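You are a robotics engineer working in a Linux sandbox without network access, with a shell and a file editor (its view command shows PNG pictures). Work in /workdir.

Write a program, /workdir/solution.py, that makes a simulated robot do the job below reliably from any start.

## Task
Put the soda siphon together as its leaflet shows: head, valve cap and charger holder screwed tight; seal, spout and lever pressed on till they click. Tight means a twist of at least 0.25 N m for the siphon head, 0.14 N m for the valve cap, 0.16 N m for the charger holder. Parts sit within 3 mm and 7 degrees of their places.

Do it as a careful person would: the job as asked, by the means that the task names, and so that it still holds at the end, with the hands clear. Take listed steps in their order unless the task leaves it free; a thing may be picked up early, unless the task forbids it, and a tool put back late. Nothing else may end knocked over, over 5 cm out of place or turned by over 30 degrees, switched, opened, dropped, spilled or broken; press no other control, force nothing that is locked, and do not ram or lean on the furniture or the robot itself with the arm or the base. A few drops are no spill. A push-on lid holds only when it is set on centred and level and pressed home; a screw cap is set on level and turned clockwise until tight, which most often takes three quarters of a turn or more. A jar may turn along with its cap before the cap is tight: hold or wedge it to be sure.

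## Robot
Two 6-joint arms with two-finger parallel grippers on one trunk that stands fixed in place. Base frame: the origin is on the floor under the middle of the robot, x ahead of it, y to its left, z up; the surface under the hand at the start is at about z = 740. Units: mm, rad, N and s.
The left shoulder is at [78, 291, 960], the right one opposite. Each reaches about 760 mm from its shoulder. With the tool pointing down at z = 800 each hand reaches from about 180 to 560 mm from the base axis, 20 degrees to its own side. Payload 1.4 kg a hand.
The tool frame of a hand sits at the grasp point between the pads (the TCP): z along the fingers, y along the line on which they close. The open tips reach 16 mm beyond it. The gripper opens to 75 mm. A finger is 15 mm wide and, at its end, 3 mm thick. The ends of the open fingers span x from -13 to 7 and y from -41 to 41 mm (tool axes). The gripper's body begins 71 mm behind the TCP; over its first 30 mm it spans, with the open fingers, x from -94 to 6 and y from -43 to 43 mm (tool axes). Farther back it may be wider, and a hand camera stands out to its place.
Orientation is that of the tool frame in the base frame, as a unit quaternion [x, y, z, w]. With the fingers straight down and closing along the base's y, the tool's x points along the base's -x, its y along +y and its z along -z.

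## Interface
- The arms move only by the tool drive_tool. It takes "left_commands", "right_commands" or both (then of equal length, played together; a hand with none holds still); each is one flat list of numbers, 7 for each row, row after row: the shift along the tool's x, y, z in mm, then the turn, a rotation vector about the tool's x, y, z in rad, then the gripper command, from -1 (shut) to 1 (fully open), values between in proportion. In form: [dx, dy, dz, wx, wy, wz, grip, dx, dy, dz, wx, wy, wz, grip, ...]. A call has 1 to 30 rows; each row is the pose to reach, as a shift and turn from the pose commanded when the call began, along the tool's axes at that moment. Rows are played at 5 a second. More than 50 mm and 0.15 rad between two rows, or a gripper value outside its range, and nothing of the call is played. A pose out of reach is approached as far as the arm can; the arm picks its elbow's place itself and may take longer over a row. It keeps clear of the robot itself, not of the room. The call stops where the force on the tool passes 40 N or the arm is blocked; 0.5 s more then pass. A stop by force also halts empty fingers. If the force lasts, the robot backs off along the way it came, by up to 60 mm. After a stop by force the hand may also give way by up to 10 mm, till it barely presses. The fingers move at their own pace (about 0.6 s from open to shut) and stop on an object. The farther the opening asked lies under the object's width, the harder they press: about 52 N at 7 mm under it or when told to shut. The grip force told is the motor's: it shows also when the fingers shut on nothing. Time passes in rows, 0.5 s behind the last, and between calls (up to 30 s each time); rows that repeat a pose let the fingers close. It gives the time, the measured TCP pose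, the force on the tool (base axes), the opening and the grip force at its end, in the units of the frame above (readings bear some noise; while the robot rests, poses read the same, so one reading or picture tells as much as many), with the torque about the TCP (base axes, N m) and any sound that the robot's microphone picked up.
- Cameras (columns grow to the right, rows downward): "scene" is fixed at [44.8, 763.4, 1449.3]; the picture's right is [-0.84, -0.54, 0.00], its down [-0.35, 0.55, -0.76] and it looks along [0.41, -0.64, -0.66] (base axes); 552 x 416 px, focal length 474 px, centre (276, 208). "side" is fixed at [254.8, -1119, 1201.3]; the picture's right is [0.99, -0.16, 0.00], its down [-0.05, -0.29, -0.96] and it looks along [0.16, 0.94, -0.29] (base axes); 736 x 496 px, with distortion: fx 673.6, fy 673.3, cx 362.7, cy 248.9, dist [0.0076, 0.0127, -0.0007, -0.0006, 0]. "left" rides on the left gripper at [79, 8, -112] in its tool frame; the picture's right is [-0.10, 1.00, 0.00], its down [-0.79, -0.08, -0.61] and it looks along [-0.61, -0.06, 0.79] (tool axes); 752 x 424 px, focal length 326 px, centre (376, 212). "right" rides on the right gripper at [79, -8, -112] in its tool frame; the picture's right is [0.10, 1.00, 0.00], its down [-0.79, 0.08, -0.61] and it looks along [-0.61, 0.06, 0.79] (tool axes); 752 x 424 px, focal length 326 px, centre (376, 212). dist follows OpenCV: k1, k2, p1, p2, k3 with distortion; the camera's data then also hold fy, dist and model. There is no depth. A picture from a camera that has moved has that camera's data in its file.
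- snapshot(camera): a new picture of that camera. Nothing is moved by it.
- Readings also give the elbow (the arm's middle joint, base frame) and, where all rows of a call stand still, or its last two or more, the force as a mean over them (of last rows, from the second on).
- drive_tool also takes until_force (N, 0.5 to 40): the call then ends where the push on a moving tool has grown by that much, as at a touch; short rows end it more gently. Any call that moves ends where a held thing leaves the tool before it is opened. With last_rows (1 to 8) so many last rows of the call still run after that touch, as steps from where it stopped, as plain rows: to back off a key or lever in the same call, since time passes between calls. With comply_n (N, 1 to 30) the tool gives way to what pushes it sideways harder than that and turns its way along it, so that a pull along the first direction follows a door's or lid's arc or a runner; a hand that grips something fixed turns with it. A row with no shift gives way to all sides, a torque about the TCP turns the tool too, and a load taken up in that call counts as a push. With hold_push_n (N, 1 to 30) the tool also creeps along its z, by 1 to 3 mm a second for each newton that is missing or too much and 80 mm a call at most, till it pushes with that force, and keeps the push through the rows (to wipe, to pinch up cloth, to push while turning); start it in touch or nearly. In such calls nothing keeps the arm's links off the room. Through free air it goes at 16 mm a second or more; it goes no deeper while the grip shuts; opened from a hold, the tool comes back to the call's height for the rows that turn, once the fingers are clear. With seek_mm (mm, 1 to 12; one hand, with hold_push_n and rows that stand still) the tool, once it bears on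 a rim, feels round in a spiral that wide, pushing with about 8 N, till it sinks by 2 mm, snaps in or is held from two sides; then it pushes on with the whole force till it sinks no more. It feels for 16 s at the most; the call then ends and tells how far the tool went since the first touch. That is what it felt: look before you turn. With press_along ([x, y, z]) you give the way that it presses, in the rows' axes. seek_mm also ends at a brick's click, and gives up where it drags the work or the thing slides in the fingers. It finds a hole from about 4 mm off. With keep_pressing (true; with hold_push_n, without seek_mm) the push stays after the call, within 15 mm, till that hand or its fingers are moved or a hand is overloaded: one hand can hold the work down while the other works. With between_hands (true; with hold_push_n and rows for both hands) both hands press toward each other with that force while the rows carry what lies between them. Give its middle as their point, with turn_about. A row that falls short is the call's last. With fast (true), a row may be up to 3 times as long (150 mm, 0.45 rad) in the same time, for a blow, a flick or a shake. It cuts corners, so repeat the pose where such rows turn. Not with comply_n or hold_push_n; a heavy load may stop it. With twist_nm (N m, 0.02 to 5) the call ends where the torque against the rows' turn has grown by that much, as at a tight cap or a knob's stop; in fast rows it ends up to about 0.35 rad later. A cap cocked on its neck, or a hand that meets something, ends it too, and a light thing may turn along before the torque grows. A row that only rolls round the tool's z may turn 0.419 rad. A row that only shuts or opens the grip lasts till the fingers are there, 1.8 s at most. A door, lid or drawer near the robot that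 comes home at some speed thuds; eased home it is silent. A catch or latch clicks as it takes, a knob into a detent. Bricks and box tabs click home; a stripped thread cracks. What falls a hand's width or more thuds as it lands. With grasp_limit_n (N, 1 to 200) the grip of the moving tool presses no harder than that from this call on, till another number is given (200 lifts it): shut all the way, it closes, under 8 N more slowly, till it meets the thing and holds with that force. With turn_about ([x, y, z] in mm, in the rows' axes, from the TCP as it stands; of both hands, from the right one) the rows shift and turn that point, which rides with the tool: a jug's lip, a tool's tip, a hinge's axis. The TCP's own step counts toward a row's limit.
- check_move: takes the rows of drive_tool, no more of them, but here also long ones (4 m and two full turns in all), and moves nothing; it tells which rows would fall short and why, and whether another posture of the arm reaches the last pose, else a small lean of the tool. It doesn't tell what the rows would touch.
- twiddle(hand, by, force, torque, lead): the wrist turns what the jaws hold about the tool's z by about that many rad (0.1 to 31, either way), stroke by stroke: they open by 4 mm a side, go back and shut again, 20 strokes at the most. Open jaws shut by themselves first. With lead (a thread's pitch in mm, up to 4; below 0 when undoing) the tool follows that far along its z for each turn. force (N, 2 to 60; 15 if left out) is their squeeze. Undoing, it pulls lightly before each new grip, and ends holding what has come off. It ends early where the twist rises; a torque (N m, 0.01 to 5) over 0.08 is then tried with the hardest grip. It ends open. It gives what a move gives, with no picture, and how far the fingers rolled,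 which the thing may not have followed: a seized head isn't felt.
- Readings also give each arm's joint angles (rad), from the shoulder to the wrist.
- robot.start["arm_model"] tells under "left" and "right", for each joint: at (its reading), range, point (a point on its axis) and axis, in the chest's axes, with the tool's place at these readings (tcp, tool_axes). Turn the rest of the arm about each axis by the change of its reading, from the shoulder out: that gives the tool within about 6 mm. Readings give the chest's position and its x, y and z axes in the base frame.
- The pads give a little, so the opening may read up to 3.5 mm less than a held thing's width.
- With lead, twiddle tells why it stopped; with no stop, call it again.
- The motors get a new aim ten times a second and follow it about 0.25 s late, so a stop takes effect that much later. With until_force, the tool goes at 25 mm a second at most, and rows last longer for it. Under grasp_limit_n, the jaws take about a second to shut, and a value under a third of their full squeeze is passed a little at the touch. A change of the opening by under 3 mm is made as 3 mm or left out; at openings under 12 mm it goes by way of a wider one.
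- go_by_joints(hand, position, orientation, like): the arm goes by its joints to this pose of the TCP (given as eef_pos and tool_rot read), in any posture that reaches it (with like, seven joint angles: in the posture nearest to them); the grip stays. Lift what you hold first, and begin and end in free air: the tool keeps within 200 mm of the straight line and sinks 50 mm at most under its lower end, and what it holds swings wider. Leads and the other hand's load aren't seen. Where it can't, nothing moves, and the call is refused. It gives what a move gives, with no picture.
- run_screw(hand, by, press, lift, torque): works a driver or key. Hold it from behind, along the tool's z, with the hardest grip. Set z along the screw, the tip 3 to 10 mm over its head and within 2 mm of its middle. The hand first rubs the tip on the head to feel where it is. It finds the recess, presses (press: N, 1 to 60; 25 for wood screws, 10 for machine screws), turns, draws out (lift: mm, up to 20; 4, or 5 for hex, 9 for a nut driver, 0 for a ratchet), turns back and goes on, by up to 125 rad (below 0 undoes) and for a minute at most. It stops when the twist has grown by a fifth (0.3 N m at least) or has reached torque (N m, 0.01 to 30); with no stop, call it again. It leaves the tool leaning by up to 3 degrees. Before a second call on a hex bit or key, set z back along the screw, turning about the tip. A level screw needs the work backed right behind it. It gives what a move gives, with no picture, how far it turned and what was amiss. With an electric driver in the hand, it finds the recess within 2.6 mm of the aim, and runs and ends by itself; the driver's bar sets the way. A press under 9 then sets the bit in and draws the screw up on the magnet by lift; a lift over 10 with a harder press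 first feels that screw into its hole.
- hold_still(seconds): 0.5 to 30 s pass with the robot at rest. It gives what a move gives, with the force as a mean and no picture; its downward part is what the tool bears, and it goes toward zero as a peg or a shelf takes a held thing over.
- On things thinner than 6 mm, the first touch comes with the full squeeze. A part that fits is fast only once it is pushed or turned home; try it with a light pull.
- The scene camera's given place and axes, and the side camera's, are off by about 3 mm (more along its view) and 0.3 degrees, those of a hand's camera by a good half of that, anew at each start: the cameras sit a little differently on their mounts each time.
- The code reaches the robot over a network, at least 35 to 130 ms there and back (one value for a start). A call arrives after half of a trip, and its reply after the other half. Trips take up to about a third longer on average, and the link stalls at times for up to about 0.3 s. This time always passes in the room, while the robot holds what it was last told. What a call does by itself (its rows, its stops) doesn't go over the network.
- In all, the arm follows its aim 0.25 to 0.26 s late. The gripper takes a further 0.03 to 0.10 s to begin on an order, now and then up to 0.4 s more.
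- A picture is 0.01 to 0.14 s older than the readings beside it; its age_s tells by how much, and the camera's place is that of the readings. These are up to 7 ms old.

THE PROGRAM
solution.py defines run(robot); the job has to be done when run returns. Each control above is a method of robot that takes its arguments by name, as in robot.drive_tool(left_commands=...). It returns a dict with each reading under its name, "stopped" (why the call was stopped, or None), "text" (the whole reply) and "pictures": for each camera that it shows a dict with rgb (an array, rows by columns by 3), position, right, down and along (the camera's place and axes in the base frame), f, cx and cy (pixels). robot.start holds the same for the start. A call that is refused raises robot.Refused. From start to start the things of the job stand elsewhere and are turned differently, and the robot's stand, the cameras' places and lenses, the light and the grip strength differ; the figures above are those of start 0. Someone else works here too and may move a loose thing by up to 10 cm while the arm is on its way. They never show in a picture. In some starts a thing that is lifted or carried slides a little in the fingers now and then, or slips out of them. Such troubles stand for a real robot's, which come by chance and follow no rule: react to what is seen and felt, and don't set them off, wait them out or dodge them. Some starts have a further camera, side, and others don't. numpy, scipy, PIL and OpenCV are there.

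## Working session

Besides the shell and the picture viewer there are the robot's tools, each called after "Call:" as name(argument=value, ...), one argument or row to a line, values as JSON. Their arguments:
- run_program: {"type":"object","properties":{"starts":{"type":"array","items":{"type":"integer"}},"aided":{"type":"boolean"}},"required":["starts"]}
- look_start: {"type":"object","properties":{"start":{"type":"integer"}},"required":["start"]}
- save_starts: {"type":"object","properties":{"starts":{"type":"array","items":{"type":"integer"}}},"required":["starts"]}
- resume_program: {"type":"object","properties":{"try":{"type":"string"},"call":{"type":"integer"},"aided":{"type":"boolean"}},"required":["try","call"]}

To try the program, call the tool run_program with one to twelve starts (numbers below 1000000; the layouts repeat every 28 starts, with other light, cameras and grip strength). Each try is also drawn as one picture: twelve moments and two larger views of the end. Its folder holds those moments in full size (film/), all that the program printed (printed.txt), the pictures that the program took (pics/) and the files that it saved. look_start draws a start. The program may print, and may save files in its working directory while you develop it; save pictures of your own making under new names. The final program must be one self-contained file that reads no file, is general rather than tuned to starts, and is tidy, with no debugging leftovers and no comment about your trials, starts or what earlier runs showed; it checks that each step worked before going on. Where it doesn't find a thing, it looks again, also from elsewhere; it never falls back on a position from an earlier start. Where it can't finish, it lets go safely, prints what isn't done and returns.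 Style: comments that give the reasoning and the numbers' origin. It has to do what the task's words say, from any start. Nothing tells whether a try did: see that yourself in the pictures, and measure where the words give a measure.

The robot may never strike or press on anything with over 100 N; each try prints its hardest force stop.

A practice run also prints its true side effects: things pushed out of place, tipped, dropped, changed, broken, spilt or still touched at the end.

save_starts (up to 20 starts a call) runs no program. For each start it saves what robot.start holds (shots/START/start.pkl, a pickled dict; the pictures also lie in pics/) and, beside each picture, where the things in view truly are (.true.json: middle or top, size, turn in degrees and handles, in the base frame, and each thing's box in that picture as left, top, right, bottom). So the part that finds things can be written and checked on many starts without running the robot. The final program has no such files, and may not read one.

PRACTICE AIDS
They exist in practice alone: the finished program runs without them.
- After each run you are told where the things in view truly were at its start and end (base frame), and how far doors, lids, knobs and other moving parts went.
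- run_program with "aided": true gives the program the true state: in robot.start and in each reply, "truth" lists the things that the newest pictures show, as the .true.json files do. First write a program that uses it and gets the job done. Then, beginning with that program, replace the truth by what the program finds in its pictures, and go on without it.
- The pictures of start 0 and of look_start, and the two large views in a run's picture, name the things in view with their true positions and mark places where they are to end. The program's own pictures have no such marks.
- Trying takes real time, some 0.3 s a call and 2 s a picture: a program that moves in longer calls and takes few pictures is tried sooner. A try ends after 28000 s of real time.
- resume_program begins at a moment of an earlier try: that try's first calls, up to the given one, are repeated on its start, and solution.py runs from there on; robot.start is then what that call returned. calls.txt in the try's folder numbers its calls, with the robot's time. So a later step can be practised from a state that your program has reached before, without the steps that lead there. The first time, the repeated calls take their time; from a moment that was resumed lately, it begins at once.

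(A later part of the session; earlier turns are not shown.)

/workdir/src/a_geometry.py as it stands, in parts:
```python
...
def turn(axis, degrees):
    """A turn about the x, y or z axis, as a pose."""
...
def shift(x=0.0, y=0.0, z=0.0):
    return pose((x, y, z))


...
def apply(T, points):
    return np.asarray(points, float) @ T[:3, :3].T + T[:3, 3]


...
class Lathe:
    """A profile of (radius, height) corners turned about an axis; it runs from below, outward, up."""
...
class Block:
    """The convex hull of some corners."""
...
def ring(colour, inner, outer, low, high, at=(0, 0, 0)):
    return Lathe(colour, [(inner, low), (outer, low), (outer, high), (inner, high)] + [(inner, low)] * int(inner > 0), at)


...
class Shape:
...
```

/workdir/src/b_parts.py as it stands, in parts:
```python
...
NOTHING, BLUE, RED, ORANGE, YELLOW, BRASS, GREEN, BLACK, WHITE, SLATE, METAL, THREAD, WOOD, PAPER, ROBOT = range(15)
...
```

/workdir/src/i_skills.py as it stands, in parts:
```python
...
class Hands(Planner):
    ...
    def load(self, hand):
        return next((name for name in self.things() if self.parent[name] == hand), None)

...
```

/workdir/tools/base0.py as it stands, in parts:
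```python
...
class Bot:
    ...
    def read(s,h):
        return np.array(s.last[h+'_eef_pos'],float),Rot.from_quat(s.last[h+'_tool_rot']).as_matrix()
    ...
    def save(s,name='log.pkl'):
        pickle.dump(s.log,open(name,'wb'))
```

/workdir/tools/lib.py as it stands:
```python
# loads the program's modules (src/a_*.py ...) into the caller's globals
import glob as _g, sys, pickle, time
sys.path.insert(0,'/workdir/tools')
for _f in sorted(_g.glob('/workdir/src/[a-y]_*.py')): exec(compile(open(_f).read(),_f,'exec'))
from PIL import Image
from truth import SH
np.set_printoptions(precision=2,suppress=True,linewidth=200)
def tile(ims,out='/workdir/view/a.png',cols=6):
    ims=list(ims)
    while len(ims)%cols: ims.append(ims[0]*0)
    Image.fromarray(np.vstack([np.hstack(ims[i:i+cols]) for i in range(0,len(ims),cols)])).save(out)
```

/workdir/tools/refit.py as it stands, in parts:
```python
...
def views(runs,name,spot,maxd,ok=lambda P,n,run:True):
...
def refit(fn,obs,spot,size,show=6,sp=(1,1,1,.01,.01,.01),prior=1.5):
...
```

Call:
resume_program(
  try="042_start2821",
  call=295,
  aided=true,
)

```text
start 2821: the program ran to its end; ended at 896 s after 246 calls; force stops 0; side effects: sf filler is still touched; picture: runs/044_start2821/film.png
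truly, at the start (base frame, mm): siphon bottle middle [554.0, 108.0, 832.0], turned -52.0 degrees; neck collar middle [352.0, 260.0, 744.0], turned 113.0 degrees; level sleeve middle [434.0, 270.0, 769.0], turned -89.0 degrees; riser tube middle [675.0, 147.0, 750.0], turned 178.0 degrees; neck gasket middle [647.0, 337.0, 743.0], turned 151.0 degrees; valve piston middle [529.0, -212.0, 758.0], turned -152.0 degrees; valve spring middle [430.0, -80.0, 746.0], turned 19.0 degrees; gas charger middle [386.0, 128.0, 772.0], turned -97.0 degrees; siphon head middle [728.0, -178.0, 771.0], turned -174.0 degrees; valve cap middle [337.0, -71.0, 747.0], turned 158.0 degrees; inlet seal middle [320.0, -263.0, 745.0], turned -35.0 degrees; charger holder middle [638.0, 3.0, 756.0], turned 79.0 degrees; siphon spout middle [422.0, 30.0, 747.0], turned -88.0 degrees; siphon lever middle [413.0, -243.0, 749.0], turned 86.0 degrees; walnut fudge bar middle [476.0, 660.0, 748.0], turned 4.0 degrees
truly, at the end (base frame, mm): siphon bottle middle [342.0, 61.0, 832.0], turned -47.0 degrees; neck collar middle [343.0, 61.0, 902.0], turned 147.0 degrees; level sleeve middle [344.0, 61.0, 956.0], turned -85.0 degrees; riser tube middle [675.0, 147.0, 750.0], turned 178.0 degrees; neck gasket middle [647.0, 337.0, 743.0], turned 151.0 degrees; valve piston middle [529.0, -212.0, 758.0], turned -152.0 degrees; valve spring middle [430.0, -80.0, 746.0], turned 19.0 degrees; gas charger middle [386.0, 128.0, 772.0], turned -97.0 degrees; siphon head middle [728.0, -178.0, 771.0], turned -174.0 degrees; valve cap middle [337.0, -71.0, 747.0], turned 158.0 degrees; inlet seal middle [320.0, -263.0, 745.0], turned -35.0 degrees; charger holder middle [638.0, 3.0, 756.0], turned 79.0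 degrees; siphon spout middle [422.0, 30.0, 747.0], turned -88.0 degrees; siphon lever middle [413.0, -243.0, 749.0], turned 86.0 degrees; draining block middle [576.0, 290.0, 759.0], turned -90.0 degrees
sleeve deg3 yaw0 ease2.5 FAIL 6 [(55.4, 55.7), (55.7, 55.5), (55.5, 55.6), (55.6, 55.5), (55.5, 55.3), (55.3, 55.3)] h 55.3>55.8 piv 0.3
sleeve deg5 yaw0 ease2.5 FAIL 6 [(55.2, 55.1), (55.1, 55.0), (55.0, 54.2), (54.2, 54.4), (54.4, 54.6), (54.6, 54.8)] h 54.8>56.1 piv 5.3
sleeve deg3 yaw10 ease2.5 FAIL 6 [(55.3, 56.0), (56.0, 56.0), (56.0, 55.9), (55.9, 55.5), (55.5, 55.8), (55.8, 56.0)] h 56.0>52.9 piv 0.2
sleeve deg3 yaw0 ease2.5 FAIL 6 [(54.6, 55.2), (55.2, 55.2), (55.2, 55.3), (55.3, 55.1), (55.1, 54.9), (54.9, 55.2)] h 55.2>55.0 piv 0.4
sleeve deg5 yaw0 ease2.5 OK 1 [(55.3, 52.6)] h 47.6>47.9 piv -0.1
sleeve deg3 yaw10 ease2.5 OK 0 [] h 46.9>47.5 piv -0.1
sleeve deg3 yaw0 ease2.5 FAIL 6 [(54.8, 54.8), (54.8, 55.0), (55.0, 55.0), (55.0, 55.2), (55.2, 55.1), (55.1, 55.2)] h 55.2>55.4 piv 0.4
sleeve deg5 yaw0 ease2.5 FAIL 6 [(55.2, 55.3), (55.3, 55.0), (55.0, 55.4), (55.4, 55.5), (55.5, 55.4), (55.4, 54.0)] h 54.0>54.3 piv -0.1
sleeve deg3 yaw10 ease2.5 OK 1 [(53.3, 51.3)] h 46.9>48.4 piv -0.1
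sleeve deg3 yaw0 ease2.5 OK 1 [(54.3, 51.4)] h 46.9>47.9 piv 4.0
sleeve deg5 yaw0 ease2.5 FAIL 6 [(55.7, 55.4), (55.4, 55.3), (55.3, 55.5), (55.5, 55.6), (55.6, 55.6), (55.6, 55.5)] h 55.5>56.1 piv 0.3
sleeve deg3 yaw10 ease2.5 OK 4 [(55.1, 55.5), (55.5, 55.5), (55.5, 55.3), (55.3, 52.8)] h 47.4>47.6 piv 0.1
{'bottle': ([342.0, 61.0, 832.0], [740.0, 925.0], 0, -47.0)}
```

```bash
cd /workdir; ls -ld --time-style=full-iso runs/04[34]*; ls -l --time-style=full-iso runs/04[34]*/log.txt
```

```text
drwxr-xr-x 4 agent agent 4096 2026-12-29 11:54:11.407972719 +0000 runs/043_start2822
drwxr-xr-x 4 agent agent 4096 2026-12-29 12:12:33.008025383 +0000 runs/044_start2821
-rw-r--r-- 1 agent agent 43140 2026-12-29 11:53:22.535970383 +0000 runs/043_start2822/log.txt
-rw-r--r-- 1 agent agent 35072 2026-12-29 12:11:53.292023484 +0000 runs/044_start2821/log.txt
```

```bash
cd /workdir; grep -h -E '^<< release (sleeve|riser|gasket|head)' runs/042*/log.txt | sed -E "s/ +/ /g; s/\[ /[/g; s/, 'head'.*//" | sort -s -k3,3 | cut -c11-140; python - <<'EOF'
import json,glob
for f in glob.glob('/workdir/shots/5/pics/*scene*.true.json'):
    for t in json.load(open(f)):
        print({k:v for k,v in t.items() if k in('name','size','size_mm')} if 0 else t) if any(w in t['name'] for w in ('gasket','sleeve','riser','head','bottle')) else None
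EOF
```

```text
 gasket [-0.1 0.9 1.9 -0.2 -0.5] yaw -101.8 {'gasket': ([387.0, -65.0, 937.0], [933.0, 940.0], 1, -130.0)
 gasket [0.4 0. 2.6 3.2 2.8] yaw -46.7 {'gasket': ([331.0, 69.0, 937.0], [932.0, 941.0], 4, 149.0)
 gasket [0.4 0.1 0.6 -2.3 -3.2] yaw 129.9 {'gasket': ([344.0, 287.0, 935.0], [931.0, 940.0], 4, 77.0)
 gasket [-0.1 -0.5 2. -0.7 -0.1] yaw -93.0 {'gasket': ([340.0, 150.0, 937.0], [933.0, 940.0], 1, 132.0)
 gasket [0.9 -0.6 1.7 0.2 -1. ] yaw 162.1 {'gasket': ([294.0, 86.0, 936.0], [933.0, 940.0], 1, 154.0)
 gasket [1.2 -0.6 0.5 -0.2 -0.3] yaw 34.7 {'gasket': ([372.0, 81.0, 935.0], [932.0, 938.0], 1, 71.0)
 head [1.5 -2.5 11.1 0.2 1.6] yaw -2.3 {'head': ([398.0, -58.0, 951.0], [920.0, 982.0], 0, -5.0)}
 head [-0.8 -0. 11.1 -0.2 -0.5] yaw 150.6 {'head': ([339.0, 288.0, 951.0], [920.0, 982.0], 0, 158.0)}
 head [-0.6 1.1 11. 0.6 -0. ] yaw 158.6 {'head': ([358.0, 76.0, 951.0], [920.0, 982.0], 0, 156.0)}
 riser [-0.3 -0.1 1.1 -0.2 -0.3] yaw 50.6 {'riser': ([388.0, -66.0, 846.0], [756.0, 935.0], 0, 13.0)
 riser [-0.5 0.1 0.2 -0.1 -0. ] yaw 0.8 {'riser': ([330.0, 68.0, 846.0], [756.0, 936.0], 0, 25.0)
 riser [-0.2 0.2 0.9 -0.2 -0.3] yaw 39.0 {'riser': ([344.0, 288.0, 846.0], [756.0, 935.0], 0, 33.0)
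 riser [0.2 0.1 1.4 0.3 -0.4] yaw 76.6 {'riser': ([345.0, 61.0, 846.0], [756.0, 936.0], 0, 158.0)
 riser [-0.1 -0.4 0.8 -0.1 -0.5] yaw 10.1 {'riser': ([340.0, 149.0, 846.0], [756.0, 936.0], 0, 34.0)
 riser [0.1 -0.1 0.5 0.2 -0.2] yaw 78.9 {'riser': ([294.0, 87.0, 846.0], [756.0, 935.0], 0, 100.0)
 riser [-0. -0.1 0.1 0.2 -0.4] yaw 40.0 {'riser': ([372.0, 81.0, 846.0], [756.0, 936.0], 0, 15.0)
 sleeve [0.3 0.1 -0.1 -0.1 -0. ] yaw 7.0 {'sleeve': ([387.0, -66.0, 898.0], [869.0, 928.0], 0, 59.0)
 sleeve [-0.5 1.3 0. -0.3 -0.3] yaw 12.0 {'sleeve': ([330.0, 69.0, 898.0], [869.0, 928.0], 0, 52.0)
 sleeve [-0.4 -0.4 -0. 0.1 -0.4] yaw 17.1 {'sleeve': ([343.0, 287.0, 898.0], [869.0, 928.0], 0, -175.0)
 sleeve [0.3 -0.7 0.3 0.3 0.3] yaw -9.6 {'sleeve': ([341.0, 62.0, 898.0], [869.0, 928.0], 0, -85.0)
 sleeve [0. -0.7 0.2 -0.3 -0.2] yaw 7.9 {'sleeve': ([340.0, 149.0, 898.0], [869.0, 928.0], 0, -152.0)
 sleeve [0.3 0.1 0.2 0.2 0.1] yaw -113.0 {'sleeve': ([294.0, 87.0, 898.0], [869.0, 928.0], 0, -170.0)
 sleeve [-0.3 -1. 0.4 -0. 0.2] yaw 43.4 {'sleeve': ([371.0, 81.0, 898.0], [869.0, 928.0], 0, -171.0)Traceback (most recent call last):
  File "<stdin>", line 4, in <module>
  File "<stdin>", line 4, in <genexpr>
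TypeError: string indices must be integers, not 'str'
```

```bash
cd /workdir && rm -f view/a.png; ls runs/043_start2822/o*.jpg | head -30 | tr '\n' ' ' | sed 's/runs.043_start2822.//g'; python - <<'EOF'
from PIL import Image
W=Image.new('RGB',(1500,1000))
for i,(r,n,box) in enumerate([('042_start2822',382,(400,10,640,190)),('042_start2822',485,(100,20,260,140))]):
    im=Image.open(f'/workdir/runs/{r}/r{n:04d}.png').crop(box); im=im.resize((750,int(750*im.size[1]/im.size[0])),Image.LANCZOS).rotate(180); W.paste(im,(750*i,0))
W.crop((0,0,1500,570)).save('/workdir/view/a.png')
EOF
```

```text
o0434.jpg o0435.jpg o0437.jpg o0438.jpg o0454.jpg o0455.jpg o0458.jpg o0459.jpg o0483.jpg o0484.jpg o0487.jpg o0488.jpg o0508.jpg o0509.jpg o0512.jpg o0513.jpg o0529.jpg o0530.jpg o0533.jpg o0534.jpg o0557.jpg o0558.jpg o0561.jpg o0562.jpg o0582.jpg o0583.jpg o0586.jpg o0587.jpg o0608.jpg o0609.jpg 
```

View /workdir/view/a.png

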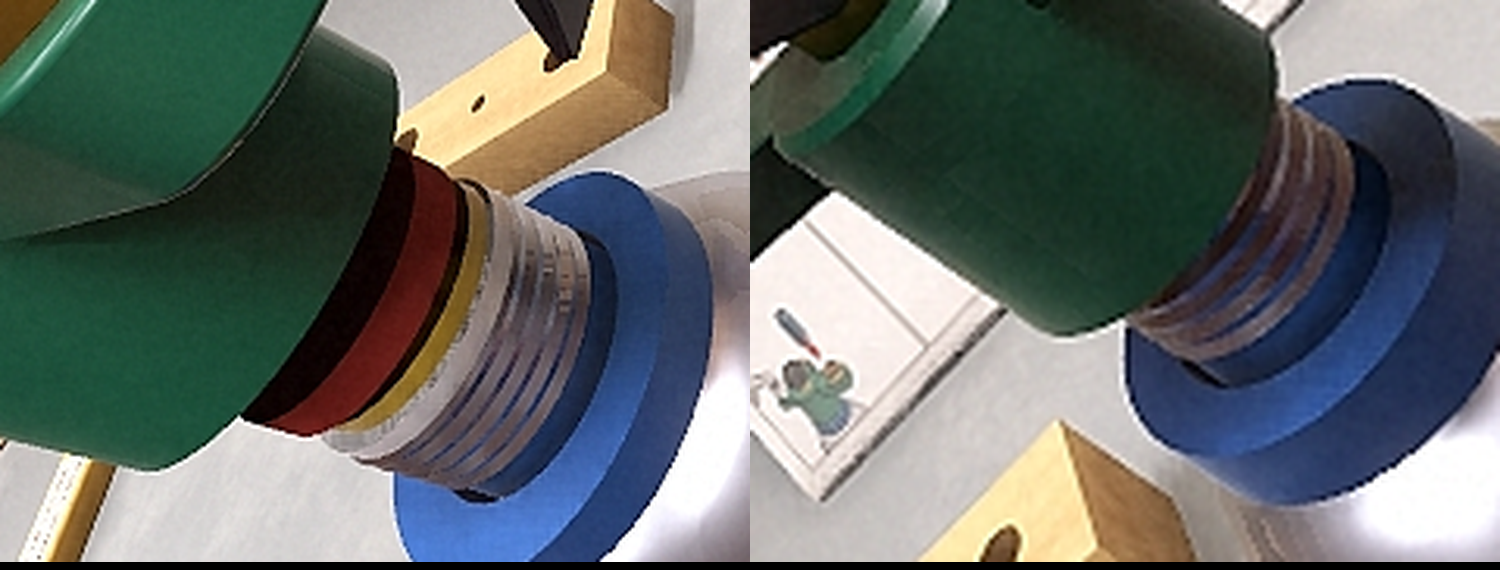

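```bash
cd /workdir && grep -h -E '^<< (screw|press|release (piston|spring|cap|spout|seal|charger|holder|lever|collar))' runs/042*/log.txt | sed -E "s/ +/ /g; s/\[ /[/g; s/\(\[[0-9., -]*, ([0-9.]+)\], /(\1 /g" | sort -s -k3,3 | cut -c4-150; grep -E 'PECK head' runs/042_start28{18,20,61}/log.txt | grep True | sed -E 's/ +/ /g' | cut -c1-170; python - <<'EOF'
import json,glob
f=glob.glob('/workdir/shots/5/pics/*scene*.true.json')[0]; J=json.load(open(f)); J=J if isinstance(J,list) else next(v for v in J.values() if isinstance(v,list))
for t in J: print(t['name'],t.get('size'),t.get('foot_top_z'),[k for k in t] if 'bottle' in t['name'] else '')
EOF
```

```text
release cap [-0.2 0. 2.7 0.6 0. ] yaw 110.8 {'cap': (975.0 [968.0, 983.0], 0, -142.0), 'head': (942.0 [911.0, 973.0], 0, -6.0)}
screw cap [-0.3 -0.2 -1.3 0.5 -0.1] yaw 129.0 {'cap': (971.0 [963.0, 978.0], 0, -160.0), 'head': (942.0 [911.0, 973.0], 0, -9.0)}
release cap [0.1 -0.2 2.7 0.1 0.3] yaw -77.8 {'cap': (975.0 [967.0, 982.0], 0, -159.0), 'head': (942.0 [911.0, 973.0], 0, 115.0)}
screw cap [0.1 -0.1 -1.4 0.3 0.2] yaw -86.2 {'cap': (970.0 [963.0, 978.0], 0, -166.0), 'head': (942.0 [911.0, 973.0], 0, 109.0)}
release cap [0.3 -0.1 2.8 0.5 0.3] yaw -118.5 {'cap': (975.0 [968.0, 983.0], 0, 32.0), 'head': (942.0 [911.0, 973.0], 0, 157.0)}
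screw cap [0.2 -0. -1.3 0.5 -0.3] yaw -151.2 {'cap': (971.0 [963.0, 978.0], 0, 15.0), 'head': (942.0 [911.0, 973.0], 0, 154.0)}
release charger [0.1 -0.1 -1.9 -0.2 -0.5] yaw -3.8 {'charger': (983.0 [951.0, 1015.0], 0, -51.0), 'head': (942.0 [911.0, 973.0], 0, -4.0)}
release collar [0.3 -0.4 -0.4 0.3 -0.2] yaw 19.3 {'collar': (902.0 [898.0, 907.0], 0, 125.0), 'head': (771.0 [740.0, 802.0], 0, -3.0)}
release collar [-1. -0.3 0.1 0.1 -0.4] yaw -149.8 {'collar': (902.0 [898.0, 907.0], 0, 1.0), 'head': (771.0 [740.0, 802.0], 0, -15.0)}
release collar [-0.1 -0.6 -0.1 0.3 0.2] yaw 36.7 {'collar': (902.0 [898.0, 907.0], 0, -176.0), 'head': (771.0 [740.0, 802.0], 0, 140.0)}
release collar [0.6 -0.5 0.1 0.4 0.2] yaw 31.1 {'collar': (902.0 [898.0, 907.0], 0, 146.0), 'head': (771.0 [740.0, 802.0], 0, -174.0)}
release collar [-0.3 0.5 0.1 0.4 -0.2] yaw -119.4 {'collar': (902.0 [898.0, 907.0], 0, -57.0), 'head': (771.0 [740.0, 802.0], 0, -99.0)}
release collar [0. -0.2 -0.1 0.4 -0.3] yaw 7.1 {'collar': (902.0 [898.0, 907.0], 0, 24.0), 'head': (771.0 [740.0, 802.0], 0, -132.0)}
release collar [-0.1 -0.2 -0.1 0.6 -0.1] yaw 63.2 {'collar': (902.0 [898.0, 907.0], 0, 22.0), 'head': (771.0 [740.0, 802.0], 0, 83.0)}
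screw head [1.5 -2.6 2.9 0.1 0.8] yaw -10.3 {'head': (942.0 [911.0, 973.0], 0, -6.0)}
screw head [-1.1 0.2 2.8 -0. -0.3] yaw 101.4 {'head': (942.0 [911.0, 973.0], 0, 115.0)}
screw head [-0.6 1. 2.9 0.3 0.1] yaw 151.5 {'head': (942.0 [911.0, 973.0], 0, 157.0)}
release holder [-0.2 -0.4 5.4 0.3 0.1] yaw 148.7 {'holder': (994.0 [957.0, 1030.0], 0, 166.0), 'head': (942.0 [911.0, 973.0], 0, -4.0)}
screw holder [-0. -0.7 -0.5 -0.1 -0.3] yaw 131.1 {'holder': (988.0 [951.0, 1024.0], 0, 138.0), 'head': (942.0 [911.0, 973.0], 0, -17.0)}
release lever [0.3 0.9 -0.8 -0.9 -1.9] yaw -20.3 {'lever': (973.0 [949.0, 997.0], 3, -41.0), 'head': (942.0 [911.0, 973.0], 0, -17.0)}
release piston [-0.3 0.1 -2.6 0.6 0.1] yaw 70.6 {'piston': (969.0 [951.0, 987.0], 0, 141.0), 'head': (942.0 [911.0, 973.0], 0, -6.0)}
release piston [0.4 -0.4 -2.5 -0.8 0.1] yaw -25.5 {'piston': (969.0 [951.0, 987.0], 0, 104.0), 'head': (942.0 [911.0, 973.0], 0, 115.0)}
release piston [0.9 -1.2 -2.2 -1.1 1. ] yaw -135.5 {'piston': (969.0 [951.0, 987.0], 0, 21.0), 'head': (942.0 [911.0, 973.0], 0, 157.0)}
release seal [-0.4 0.6 4.6 -2.4 0.7] yaw 111.0 {'seal': (961.0 [951.0, 971.0], 24, 24.0), 'head': (942.0 [911.0, 973.0], 0, -11.0)}
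press seal [0.2 -0. -0.4 -0.8 -0.5] yaw 111.1 {'seal': (956.0 [951.0, 961.0], 0, 5.0), 'head': (942.0 [911.0, 973.0], 0, -11.0)}
release spout [0.8 0. 5.1 -2.6 -8.9] yaw 65.8 {'spout': (969.0 [947.0, 991.0], 6, 56.0), 'head': (942.0 [911.0, 973.0], 0, -9.0)}
press spout [0.1 0.8 -0.1 -1.5 -0.8] yaw -1.5 {'spout': (970.0 [951.0, 988.0], 0, -14.0), 'head': (942.0 [911.0, 973.0], 0, -11.0)}
release spring [-0. 0. -0. -0. 0.6] yaw 61.1 {'spring': (965.0 [959.0, 972.0], 0, 59.0), 'head': (942.0 [911.0, 973.0], 0, -6.0)}
release spring [-0. 0. -0. -0. -0.2] yaw -109.2 {'spring': (965.0 [959.0, 972.0], 0, 32.0), 'head': (942.0 [911.0, 973.0], 0, 115.0)}
release spring [0. 0. -0. 0.4 0.1] yaw -40.8 {'spring': (52.0 [44.0, 60.0], 90, -148.0), 'head': (942.0 [911.0, 973.0], 0, 157.0)}
runs/042_start2818/log.txt:PECK head True aim [0.66 0.24] from [-0.5 -0.41 17.64 1.41 0.39] to [ 0.5 0.09 10.14 1.11 0.45]
runs/042_start2820/log.txt:PECK head True aim [ 0.03 -0.35] from [-0.16 -0.08 14.02 0.48 -0.04] to [-0.72 0.35 9.92 0.76 -0.15]
runs/042_start2820/log.txt:PECK head True aim [-0.16 0.59] from [ 0.18 0.7 12.5 -0.4 -0.07] to [ 0.72 0.73 10.66 -0.64 -0.01]
runs/042_start2861/log.txt:PECK head True aim [ 0.47 -0.3 ] from [ 0.38 -0.37 17.48 0.67 0.4 ] to [-0.48 -1.33 10.63 0.87 0.59]
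siphon bottle [89.0, 89.0, 185.0] [740.0, 925.0] ['name', 'centre', 'size', 'yaw', 'tilt', 'foot_top_z', 'box']
neck collar [56.0, 56.0, 9.0] [740.0, 749.0] 
level sleeve [35.0, 35.0, 59.0] [740.0, 799.0] 
riser tube [32.0, 32.0, 180.0] [724.0, 775.0] 
neck gasket [34.0, 34.0, 6.0] [740.0, 746.0] 
valve piston [13.0, 13.0, 36.0] [740.0, 776.0] 
valve spring [12.0, 12.0, 13.0] [740.0, 753.0] 
gas charger [18.0, 18.0, 64.0] [740.0, 804.0] 
siphon head [117.0, 68.0, 62.0] [740.0, 802.0] 
valve cap [32.0, 32.0, 15.0] [740.0, 755.0] 
inlet seal [19.0, 19.0, 10.0] [740.0, 750.0] 
charger holder [35.0, 33.0, 73.0] [738.0, 774.0] 
siphon spout [59.0, 16.0, 37.0] [736.0, 757.0] 
siphon lever [21.0, 86.0, 44.0] [737.0, 762.0] 
draining block [180.0, 56.0, 38.0] [740.0, 778.0] 
walnut fudge bar [125.0, 44.0, 17.0] [740.0, 757.0] 
```

```bash
cd /workdir && cat tools/refit.py; grep -E 'look.*HEAD|^>> (mount|screw|insert)' runs/042_start2861/log.txt | awk '/mount piston/{f=1} f' | head -24 | cut -c1-90
```

```text
# refit(name, fn, runs): fits the keyword parameters of fn (-> Shape) to saved close views
exec(open('/workdir/tools/lib.py').read())
import glob,inspect,os
def views(runs,name,spot,maxd,ok=lambda P,n,run:True):
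    out=[]
    for run in [r for p in runs for r in sorted(glob.glob(f'/workdir/runs/{p}*'))]:
        for f in sorted(glob.glob(run+'/o*.pkl')):
            hand,T,P,G,seen=pickle.load(open(f,'rb'))[:5]; n=int(f[-8:-4]); raw=f'{run}/r{n:04d}.png'
            if name not in P or not os.path.exists(raw) or not seen.get(name) or not ok(P,n,run): continue
            p=apply(inv(T),apply(P[name],spot)); 
            if p[2]<50 or np.linalg.norm(p)>maxd or abs(p[0]/p[2])>1 or abs(p[1]/p[2])>.55: continue
            pic=Picture(dict(rgb=np.array(Image.open(raw).convert('RGB')),f=326.2,cx=376,cy=212),T); pic.balance((200,200,200))
            others=[(SHAPES[m],P[m]) for m in P if m!=name and m in SHAPES]+[b for h in G for b in gripper(h,*G[h])]
            out.append((pic,P[name],others,f'{run[-8:]}:{n}'))
    return out
def pts(pic,sh,T,others):
    P,t=sh.edges(T,pic.eye,1.2); W=apply(T,P); uv=pic.project(W); d=pic.project(W+.1*t@T[:3,:3].T)-uv; nn=unit(d[:,::-1]*(-1,1)+1e-12)
    far=np.linalg.norm(W-pic.eye,axis=1); ok=pic.inside(uv)&(sh.cast(T,pic.eye,pic.rays(uv))[0]>far-.3)
    for k in(-4,0,4): ok&=cast(others,pic.eye,pic.rays(uv+k*nn))[0]>far-1.5
    return P,uv,nn,ok
def refit(fn,obs,spot,size,show=6,sp=(1,1,1,.01,.01,.01),prior=1.5):
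    par={k:p.default for k,p in inspect.signature(fn).parameters.items()}; free=list(par); p0=np.array(list(par.values()),float); p=p0.copy(); m=len(p)
    Ts=[T for _,T,_,_ in obs]; S=pose(spot)
    for it,K in enumerate([4,4,3,3,2.5,2,2,1.5,1.5,1.5]):
        sh=fn(*p); sh2=[fn(*(p+np.eye(m)[j]*1e-3)) for j in range(m)]
        A=np.zeros((m+6*len(obs),)*2); b=np.zeros(len(A)); res=[]; w0=1/(.05 if it<1 else prior)**2
        A[:m,:m]+=np.eye(m)*w0; b[:m]+=(p0-p)*w0
        for i,(pic,T0,others,_) in enumerate(obs):
            T=Ts[i]; P,uv,nn,ok=pts(pic,sh,T,others); s=slice(m+6*i,m+6*i+6); pw=1/np.array(sp)**2; A[s,s]+=np.diag(pw); b[s]+=pw*gap(T@S,T0@S)
            if ok.sum()<5: continue
            off,w=pic.find_edges(uv[ok],nn[ok],K); J=np.zeros((ok.sum(),len(A)))
            for j in range(m):
                P2,_=sh2[j].edges(T,pic.eye,1.2)
                if len(P2)==len(P): J[:,j]=((pic.project(apply(T,P2[ok]))-uv[ok])*nn[ok]).sum(1)/1e-3
            for j in range(6): J[:,m+6*i+j]=((pic.project(apply(nudge(T@S,np.eye(6)[j]*1e-4)@inv(S),P[ok]))-uv[ok])*nn[ok]).sum(1)/1e-4
            w=w/(1+(off/(K/3))**2)**2; A+=J.T@(J*w[:,None]); b+=J.T@(w*off); res.append(np.sqrt((w*off**2).sum()/(w.sum()+1e-9)))
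        d=np.linalg.solve(A,b); p+=d[:m]; Ts=[nudge(T@S,d[m+6*i:m+6*i+6])@inv(S) for i,T in enumerate(Ts)]
    sd=np.sqrt(np.diag(np.linalg.inv(A))[:m]); print(len(obs),'views',' '.join(f'{k}={x:.2f}'+('?' if s>.4 else '') for k,x,s in zip(free,p,sd)),'rms',np.mean(res).round(2))
    sh=fn(*p); ims=[]
    for i in np.linspace(0,len(obs)-1,show).astype(int):
        pic,_,others,tag=obs[i]; T=Ts[i]; P,uv,nn,ok=pts(pic,sh,T,others); c=pic.project(apply(T,spot)); k=330/size*apply(inv(pic.T),apply(T,spot))[2]/326
        M=np.array([[-k,0,165+k*c[0]],[0,-k,165+k*c[1]]]); im=cv2.warpAffine(pic.rgb,M,(330,330),flags=cv2.INTER_CUBIC); im=(255*(im/255.)**.7).astype(np.uint8)
        for q in uv[ok]@M[:,:2].T+M[:,2]: cv2.circle(im,(int(q[0]*16),int(q[1]*16)),10,(255,0,255),-1,cv2.LINE_AA,4)
        cv2.putText(im,tag,(3,14),0,.45,(255,255,0),1); ims.append(im)
    return ims
>> mount piston
>> insert piston
  #565 look r seen HEAD PISTON  | piston rel [-2.86  0.91 34.    0.03  0.09] sd [0.67 0.32
  #565 look l seen HEAD blo PISTON  | piston rel [-5.11 -1.8  35.68  1.02  1.76] sd [2.07 
  #569 look r seen HEAD PISTON  | piston rel [-0.24 -0.45 26.97  0.73  0.2 ] sd [0.64 0.34
  #569 look l seen HEAD blo PISTON  | piston rel [-0.9  -1.39 27.98  0.39 -0.07] sd [0.1  
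  #584 look r seen HEAD  | piston rel [ 0.28 -0.76  7.44  0.23  0.43] sd [1.23 0.61 1.05 0
  #584 look l seen HEAD blo  | piston rel [ 0.25 -0.81  7.49  0.23  0.44] sd [1.22 0.61 1.
  #588 look r seen HEAD PISTON 
  #588 look l seen HEAD blo PISTON 
>> mount spring
>> insert spring
  #613 look r seen HEAD blo SPRING  | spring rel [-0.76  0.88 39.78  1.61  2.54] sd [0.65 
  #613 look l seen HEAD blo  | spring rel [-0.74  0.89 39.78  1.64  2.54] sd [0.65 0.84 0.
  #617 look r seen HEAD SPRING  | spring rel [-0.45  1.29 33.47  0.6  -0.09] sd [0.54 0.7 
  #617 look l seen HEAD blo  | spring rel [-0.44  1.29 33.47  0.6  -0.09] sd [0.54 0.7  0.
  #657 look r seen HEAD SPRING  | spring rel [ 0.12 -1.48 22.21  0.08  0.16] sd [0.51 0.67
  #657 look l seen HEAD blo  | spring rel [ 0.11 -1.48 22.22  0.07  0.15] sd [0.51 0.67 0.
  #694 look r seen HEAD SPRING  | spring rel [ 0.57  1.94 21.78  0.32 -0.14] sd [0.49 0.63
  #694 look l seen HEAD blo  | spring rel [ 0.56  1.94 21.78  0.31 -0.14] sd [0.49 0.63 0.
  #721 look r seen HEAD SPRING  | spring rel [-2.29 -2.32 10.16  2.59  3.68] sd [0.75 1.  
  #721 look l seen HEAD blo  | spring rel [-2.29 -2.32 10.16  2.6   3.67] sd [0.75 1.   0.
  #725 look r seen HEAD blo 
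  #725 look l seen HEAD blo 
```

```bash
cd /workdir && rm -f view/a.png; grep -E 'look|^>> (mount|screw|insert)' runs/042_start2861/log.txt | awk '/screw head/{f=1} f' | head -6 | cut -c1-90; N=$(grep -E 'look|^>> (mount|screw|insert)' runs/042_start2861/log.txt | awk '/screw head/{f=1} f' | sed -n 3p | sed -E 's/ *#([0-9]+).*/\1/'); python tools/ov.py 042_start2861 $N 565 588 -c head:130
```

```text
>> screw head
  #430 look l seen HEAD 
  #432 look l seen HEAD 
  #442 look l seen HEAD hol lev pis 
  #445 look l seen HEAD 
  #453 look l seen HEAD hol lev pis 
```

View /workdir/view/a.png

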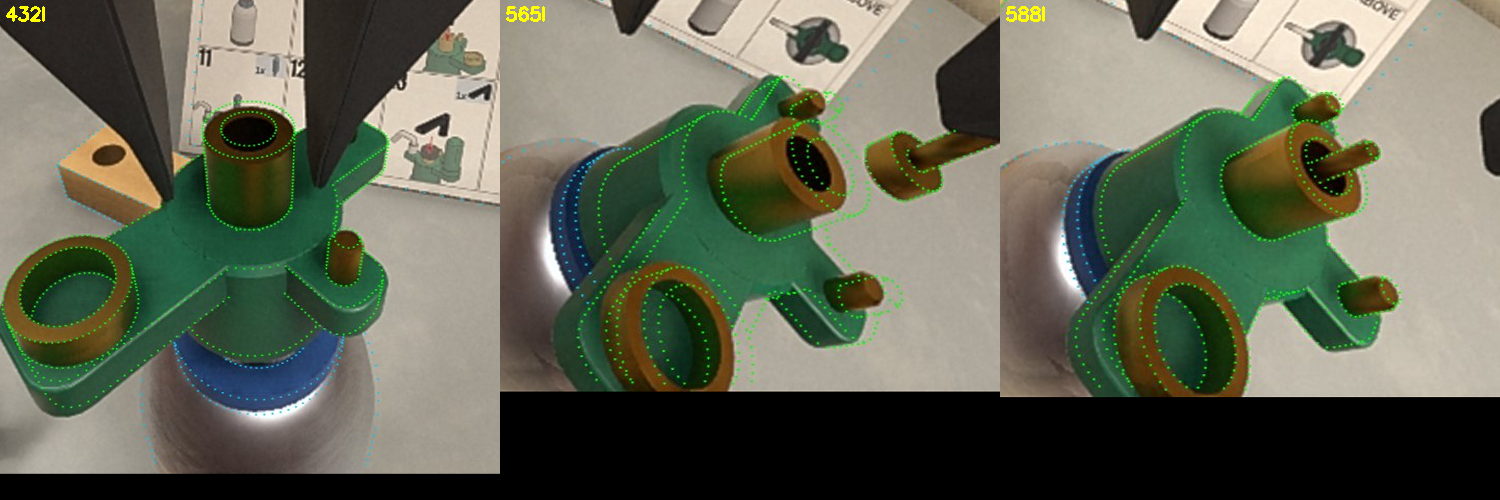

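```bash
cd /workdir && export OPENBLAS_NUM_THREADS=1 && cat > /tmp/rf.py <<'EOF'
exec(open('/workdir/tools/refit.py').read())
def head(r=23.2,deck=40,under=29.2,ti=6.7,to=11.2,top=62,ix=51.2,ii=9.9,io=13.4,itop=49.2,sx=37.9,ly=32.5,pr=3.8,pz=49.5,ptop=52,pr2=2.8,l1=64.3,w1=13.9,l2=48.6,w2=11.3,l3=40.7,w3=8.6):
    def arm(d,length,hw,ro):
        plan=[(10,hw)]+[(length-ro*(1-math.cos(a)),hw-ro*(1-math.sin(a))) for a in np.radians([0,30,60,90])]
        return Block(GREEN,apply(turn('z',d),[(x,s*y,z) for x,y in plan for s in(-1,1) for z in(under,deck-.05)]))
    pin=lambda at:Lathe(BRASS,[(0,deck),(pr,deck),(pr,pz),(pr2,ptop),(0,ptop)],at)
    return Shape(Lathe(GREEN,[(0,26),(18,26),(18,0),(r,0),(r,deck),(0,deck)]),ring(BRASS,ti,to,deck,top),ring(BRASS,ii,io,deck,itop,(ix,0,0)),pin((-sx,0,0)),pin((0,ly,0)),arm(0,l1,w1,7),arm(180,l2,w2,5),arm(90,l3,w3,6),step=30)
obs=views(['042'],'head',(0,0,40),200); print(len(obs))
rng=np.random.default_rng(0); obs=[obs[i] for i in sorted(rng.choice(len(obs),48,replace=False))]
# start from poses at which the deck matches
obs=[(p,T@shift(z=-2),o,t) for p,T,o,t in obs]
ims=refit(head,obs,(10,0,35),130,show=12,sp=(2,2,2,.02,.02,.02))
Image.fromarray(np.vstack([np.hstack(ims[i:i+4]) for i in(0,4,8)])).save('/workdir/view/a.png')
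EOF
rm -f view/a.png; time python /tmp/rf.py
```

```text
211
48 views r=23.16 deck=40.27 under=29.25 ti=6.69 to=11.25 top=62.18 ix=51.46 ii=9.93 io=13.32 itop=49.17 sx=37.63 ly=32.67 pr=3.84 pz=49.62 ptop=51.37 pr2=2.93 l1=64.08 w1=14.16 l2=48.27 w2=11.29 l3=42.14 w3=8.53 rms 0.25
real	0m39.167s
user	0m36.747s
sys	0m2.295s
```

View /workdir/view/a.png

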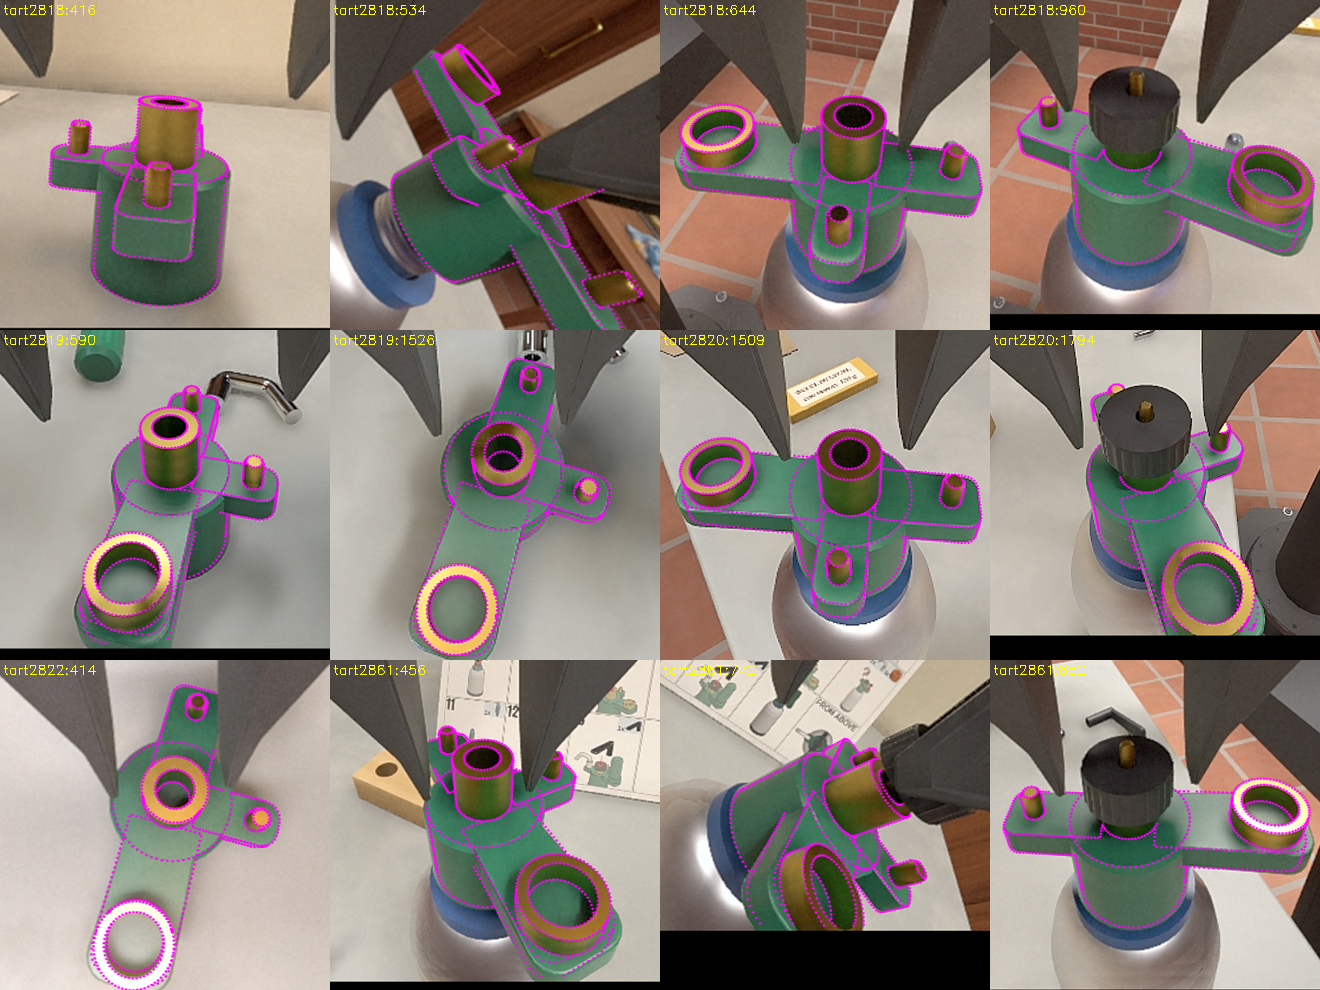

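```bash
cd /workdir && export OPENBLAS_NUM_THREADS=1 && cat > /tmp/rf2.py <<'EOF'
exec(open('/workdir/tools/refit.py').read())
def collar(ri=18.6,ro=28,h=9): return Shape(ring(BLUE,ri,ro,0,h),step=30)
def gasket(ri=5.8,ro=17,h=6): return Shape(ring(RED,ri,ro,0,h),step=30)
def sleeve(ri=8.8,ro=12.3,zf=55.9,rf=17.4,h=59): return Shape(Lathe(WHITE,[(ri,0),(ro,0),(ro,zf),(rf,zf),(rf,h),(ri,h),(ri,0)]),step=30)
def riser(z0=0,r=3.9,zc=158,rc=8.2,zf=169.7,rf=15.8,zt=172.9,rs=4): return Shape(Lathe(YELLOW,[(0,z0),(r,z0),(r,zc),(rc,zf),(rf,zf),(rf,zt),(rs,zt),(rs,180),(0,180)]),step=30)
def bottle(rf=44.5,hf=12,rb=43.7,zs=122,hs=36,rn=17.1,zt=171,ri=12.8,rt=17.1,top=185):
    return Shape(ring(BLACK,0,rf,0,hf),Lathe(METAL,[(0,1),(rb,1),*[(17+(rb-17)*math.cos(a),zs+hs*math.sin(a)) for a in np.radians(range(0,91,15))],(0,zs+hs)],creases=False),ring(METAL,ri,rn,zs+hs,zt),ring(THREAD,ri,rt,zt,top),step=50)
def piston(r=6.3,h=6.7,rs=2.4,z=33,rt=1.8,top=36): return Shape(Lathe(BRASS,[(0,0),(r,0),(r,h),(rs,h),(rs,z),(rt,top),(0,top)]),step=30)
def spring(ri=4.5,ro=5.8,h=13): return Shape(ring(METAL,ri,ro,0,h),step=30)
def cap(ro=16,h=15,rh=3.3): return Shape(Lathe(BLACK,[(12,0),(ro,0),(ro,h),(rh,h),(rh,12.5),(12,12.5),(12,0)]),step=30)
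def seal(ri=4.3,ro=9.5,h=9.7): return Shape(ring(ORANGE,ri,ro,0,h),step=30)
def charger(rn=4.2,zn=9.8,r=8.9,z1=18,z2=55.6,r3=7.4,z3=61,r4=4.4,top=64): return Shape(Lathe(SLATE,[(0,0),(rn,0),(rn,zn),(r,z1),(r,z2),(r3,z3),(r4,top),(0,top)]),step=30)
F=dict(collar=(collar,4,80,220),gasket=(gasket,3,60,200),sleeve=(sleeve,30,100,220),riser=(riser,160,90,230),bottle=(bottle,165,110,230),piston=(piston,18,55,190),spring=(spring,6,35,190),cap=(cap,7,55,190),seal=(seal,5,40,200),charger=(charger,32,90,220))
rows=[]
for m in sys.argv[2:]:
    fn,z,size,maxd=F[m]; obs=views(['042','03'],m,(0,0,z),maxd,(lambda P,n,run:'gasket' not in P or P['gasket'][2,3]<800) if m=='bottle' else lambda *a:True); rng=np.random.default_rng(0)
    if len(obs)>50: obs=[obs[i] for i in sorted(rng.choice(len(obs),50,replace=False))]
    print(m,end=' '); rows.append(np.hstack([cv2.resize(i,(250,250),interpolation=cv2.INTER_AREA) for i in refit(fn,obs,(0,0,z),size,sp=(1.5,1.5,1.5,.02,.02,.02))]))
Image.fromarray(np.vstack(rows)).save(f'/workdir/view/{sys.argv[1]}.png')
EOF
rm -f view/a.png view/b.png; (python /tmp/rf2.py a collar gasket sleeve riser bottle > /tmp/p1.txt 2>&1 & python /tmp/rf2.py b piston spring cap seal charger > /tmp/p2.txt 2>&1; wait); cat /tmp/p1.txt /tmp/p2.txt
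```

```text
piston 15 views r=6.34 h=6.70 rs=2.44 z=33.26? rt=1.64 top=35.47 rms 0.19
spring 10 views ri=4.36 ro=5.85 h=12.71 rms 0.25
cap 50 views ro=16.02 h=14.69 rh=3.27 rms 0.23
seal 35 views ri=4.34 ro=9.58 h=9.74 rms 0.17
charger 25 views rn=4.16 zn=9.94 r=8.92 z1=18.20 z2=55.84? r3=7.48 z3=61.12 r4=4.00 top=64.41 rms 0.22
```

View /workdir/view/a.png

```text
The path /workdir/view/a.png does not exist. Please provide a valid path.
```

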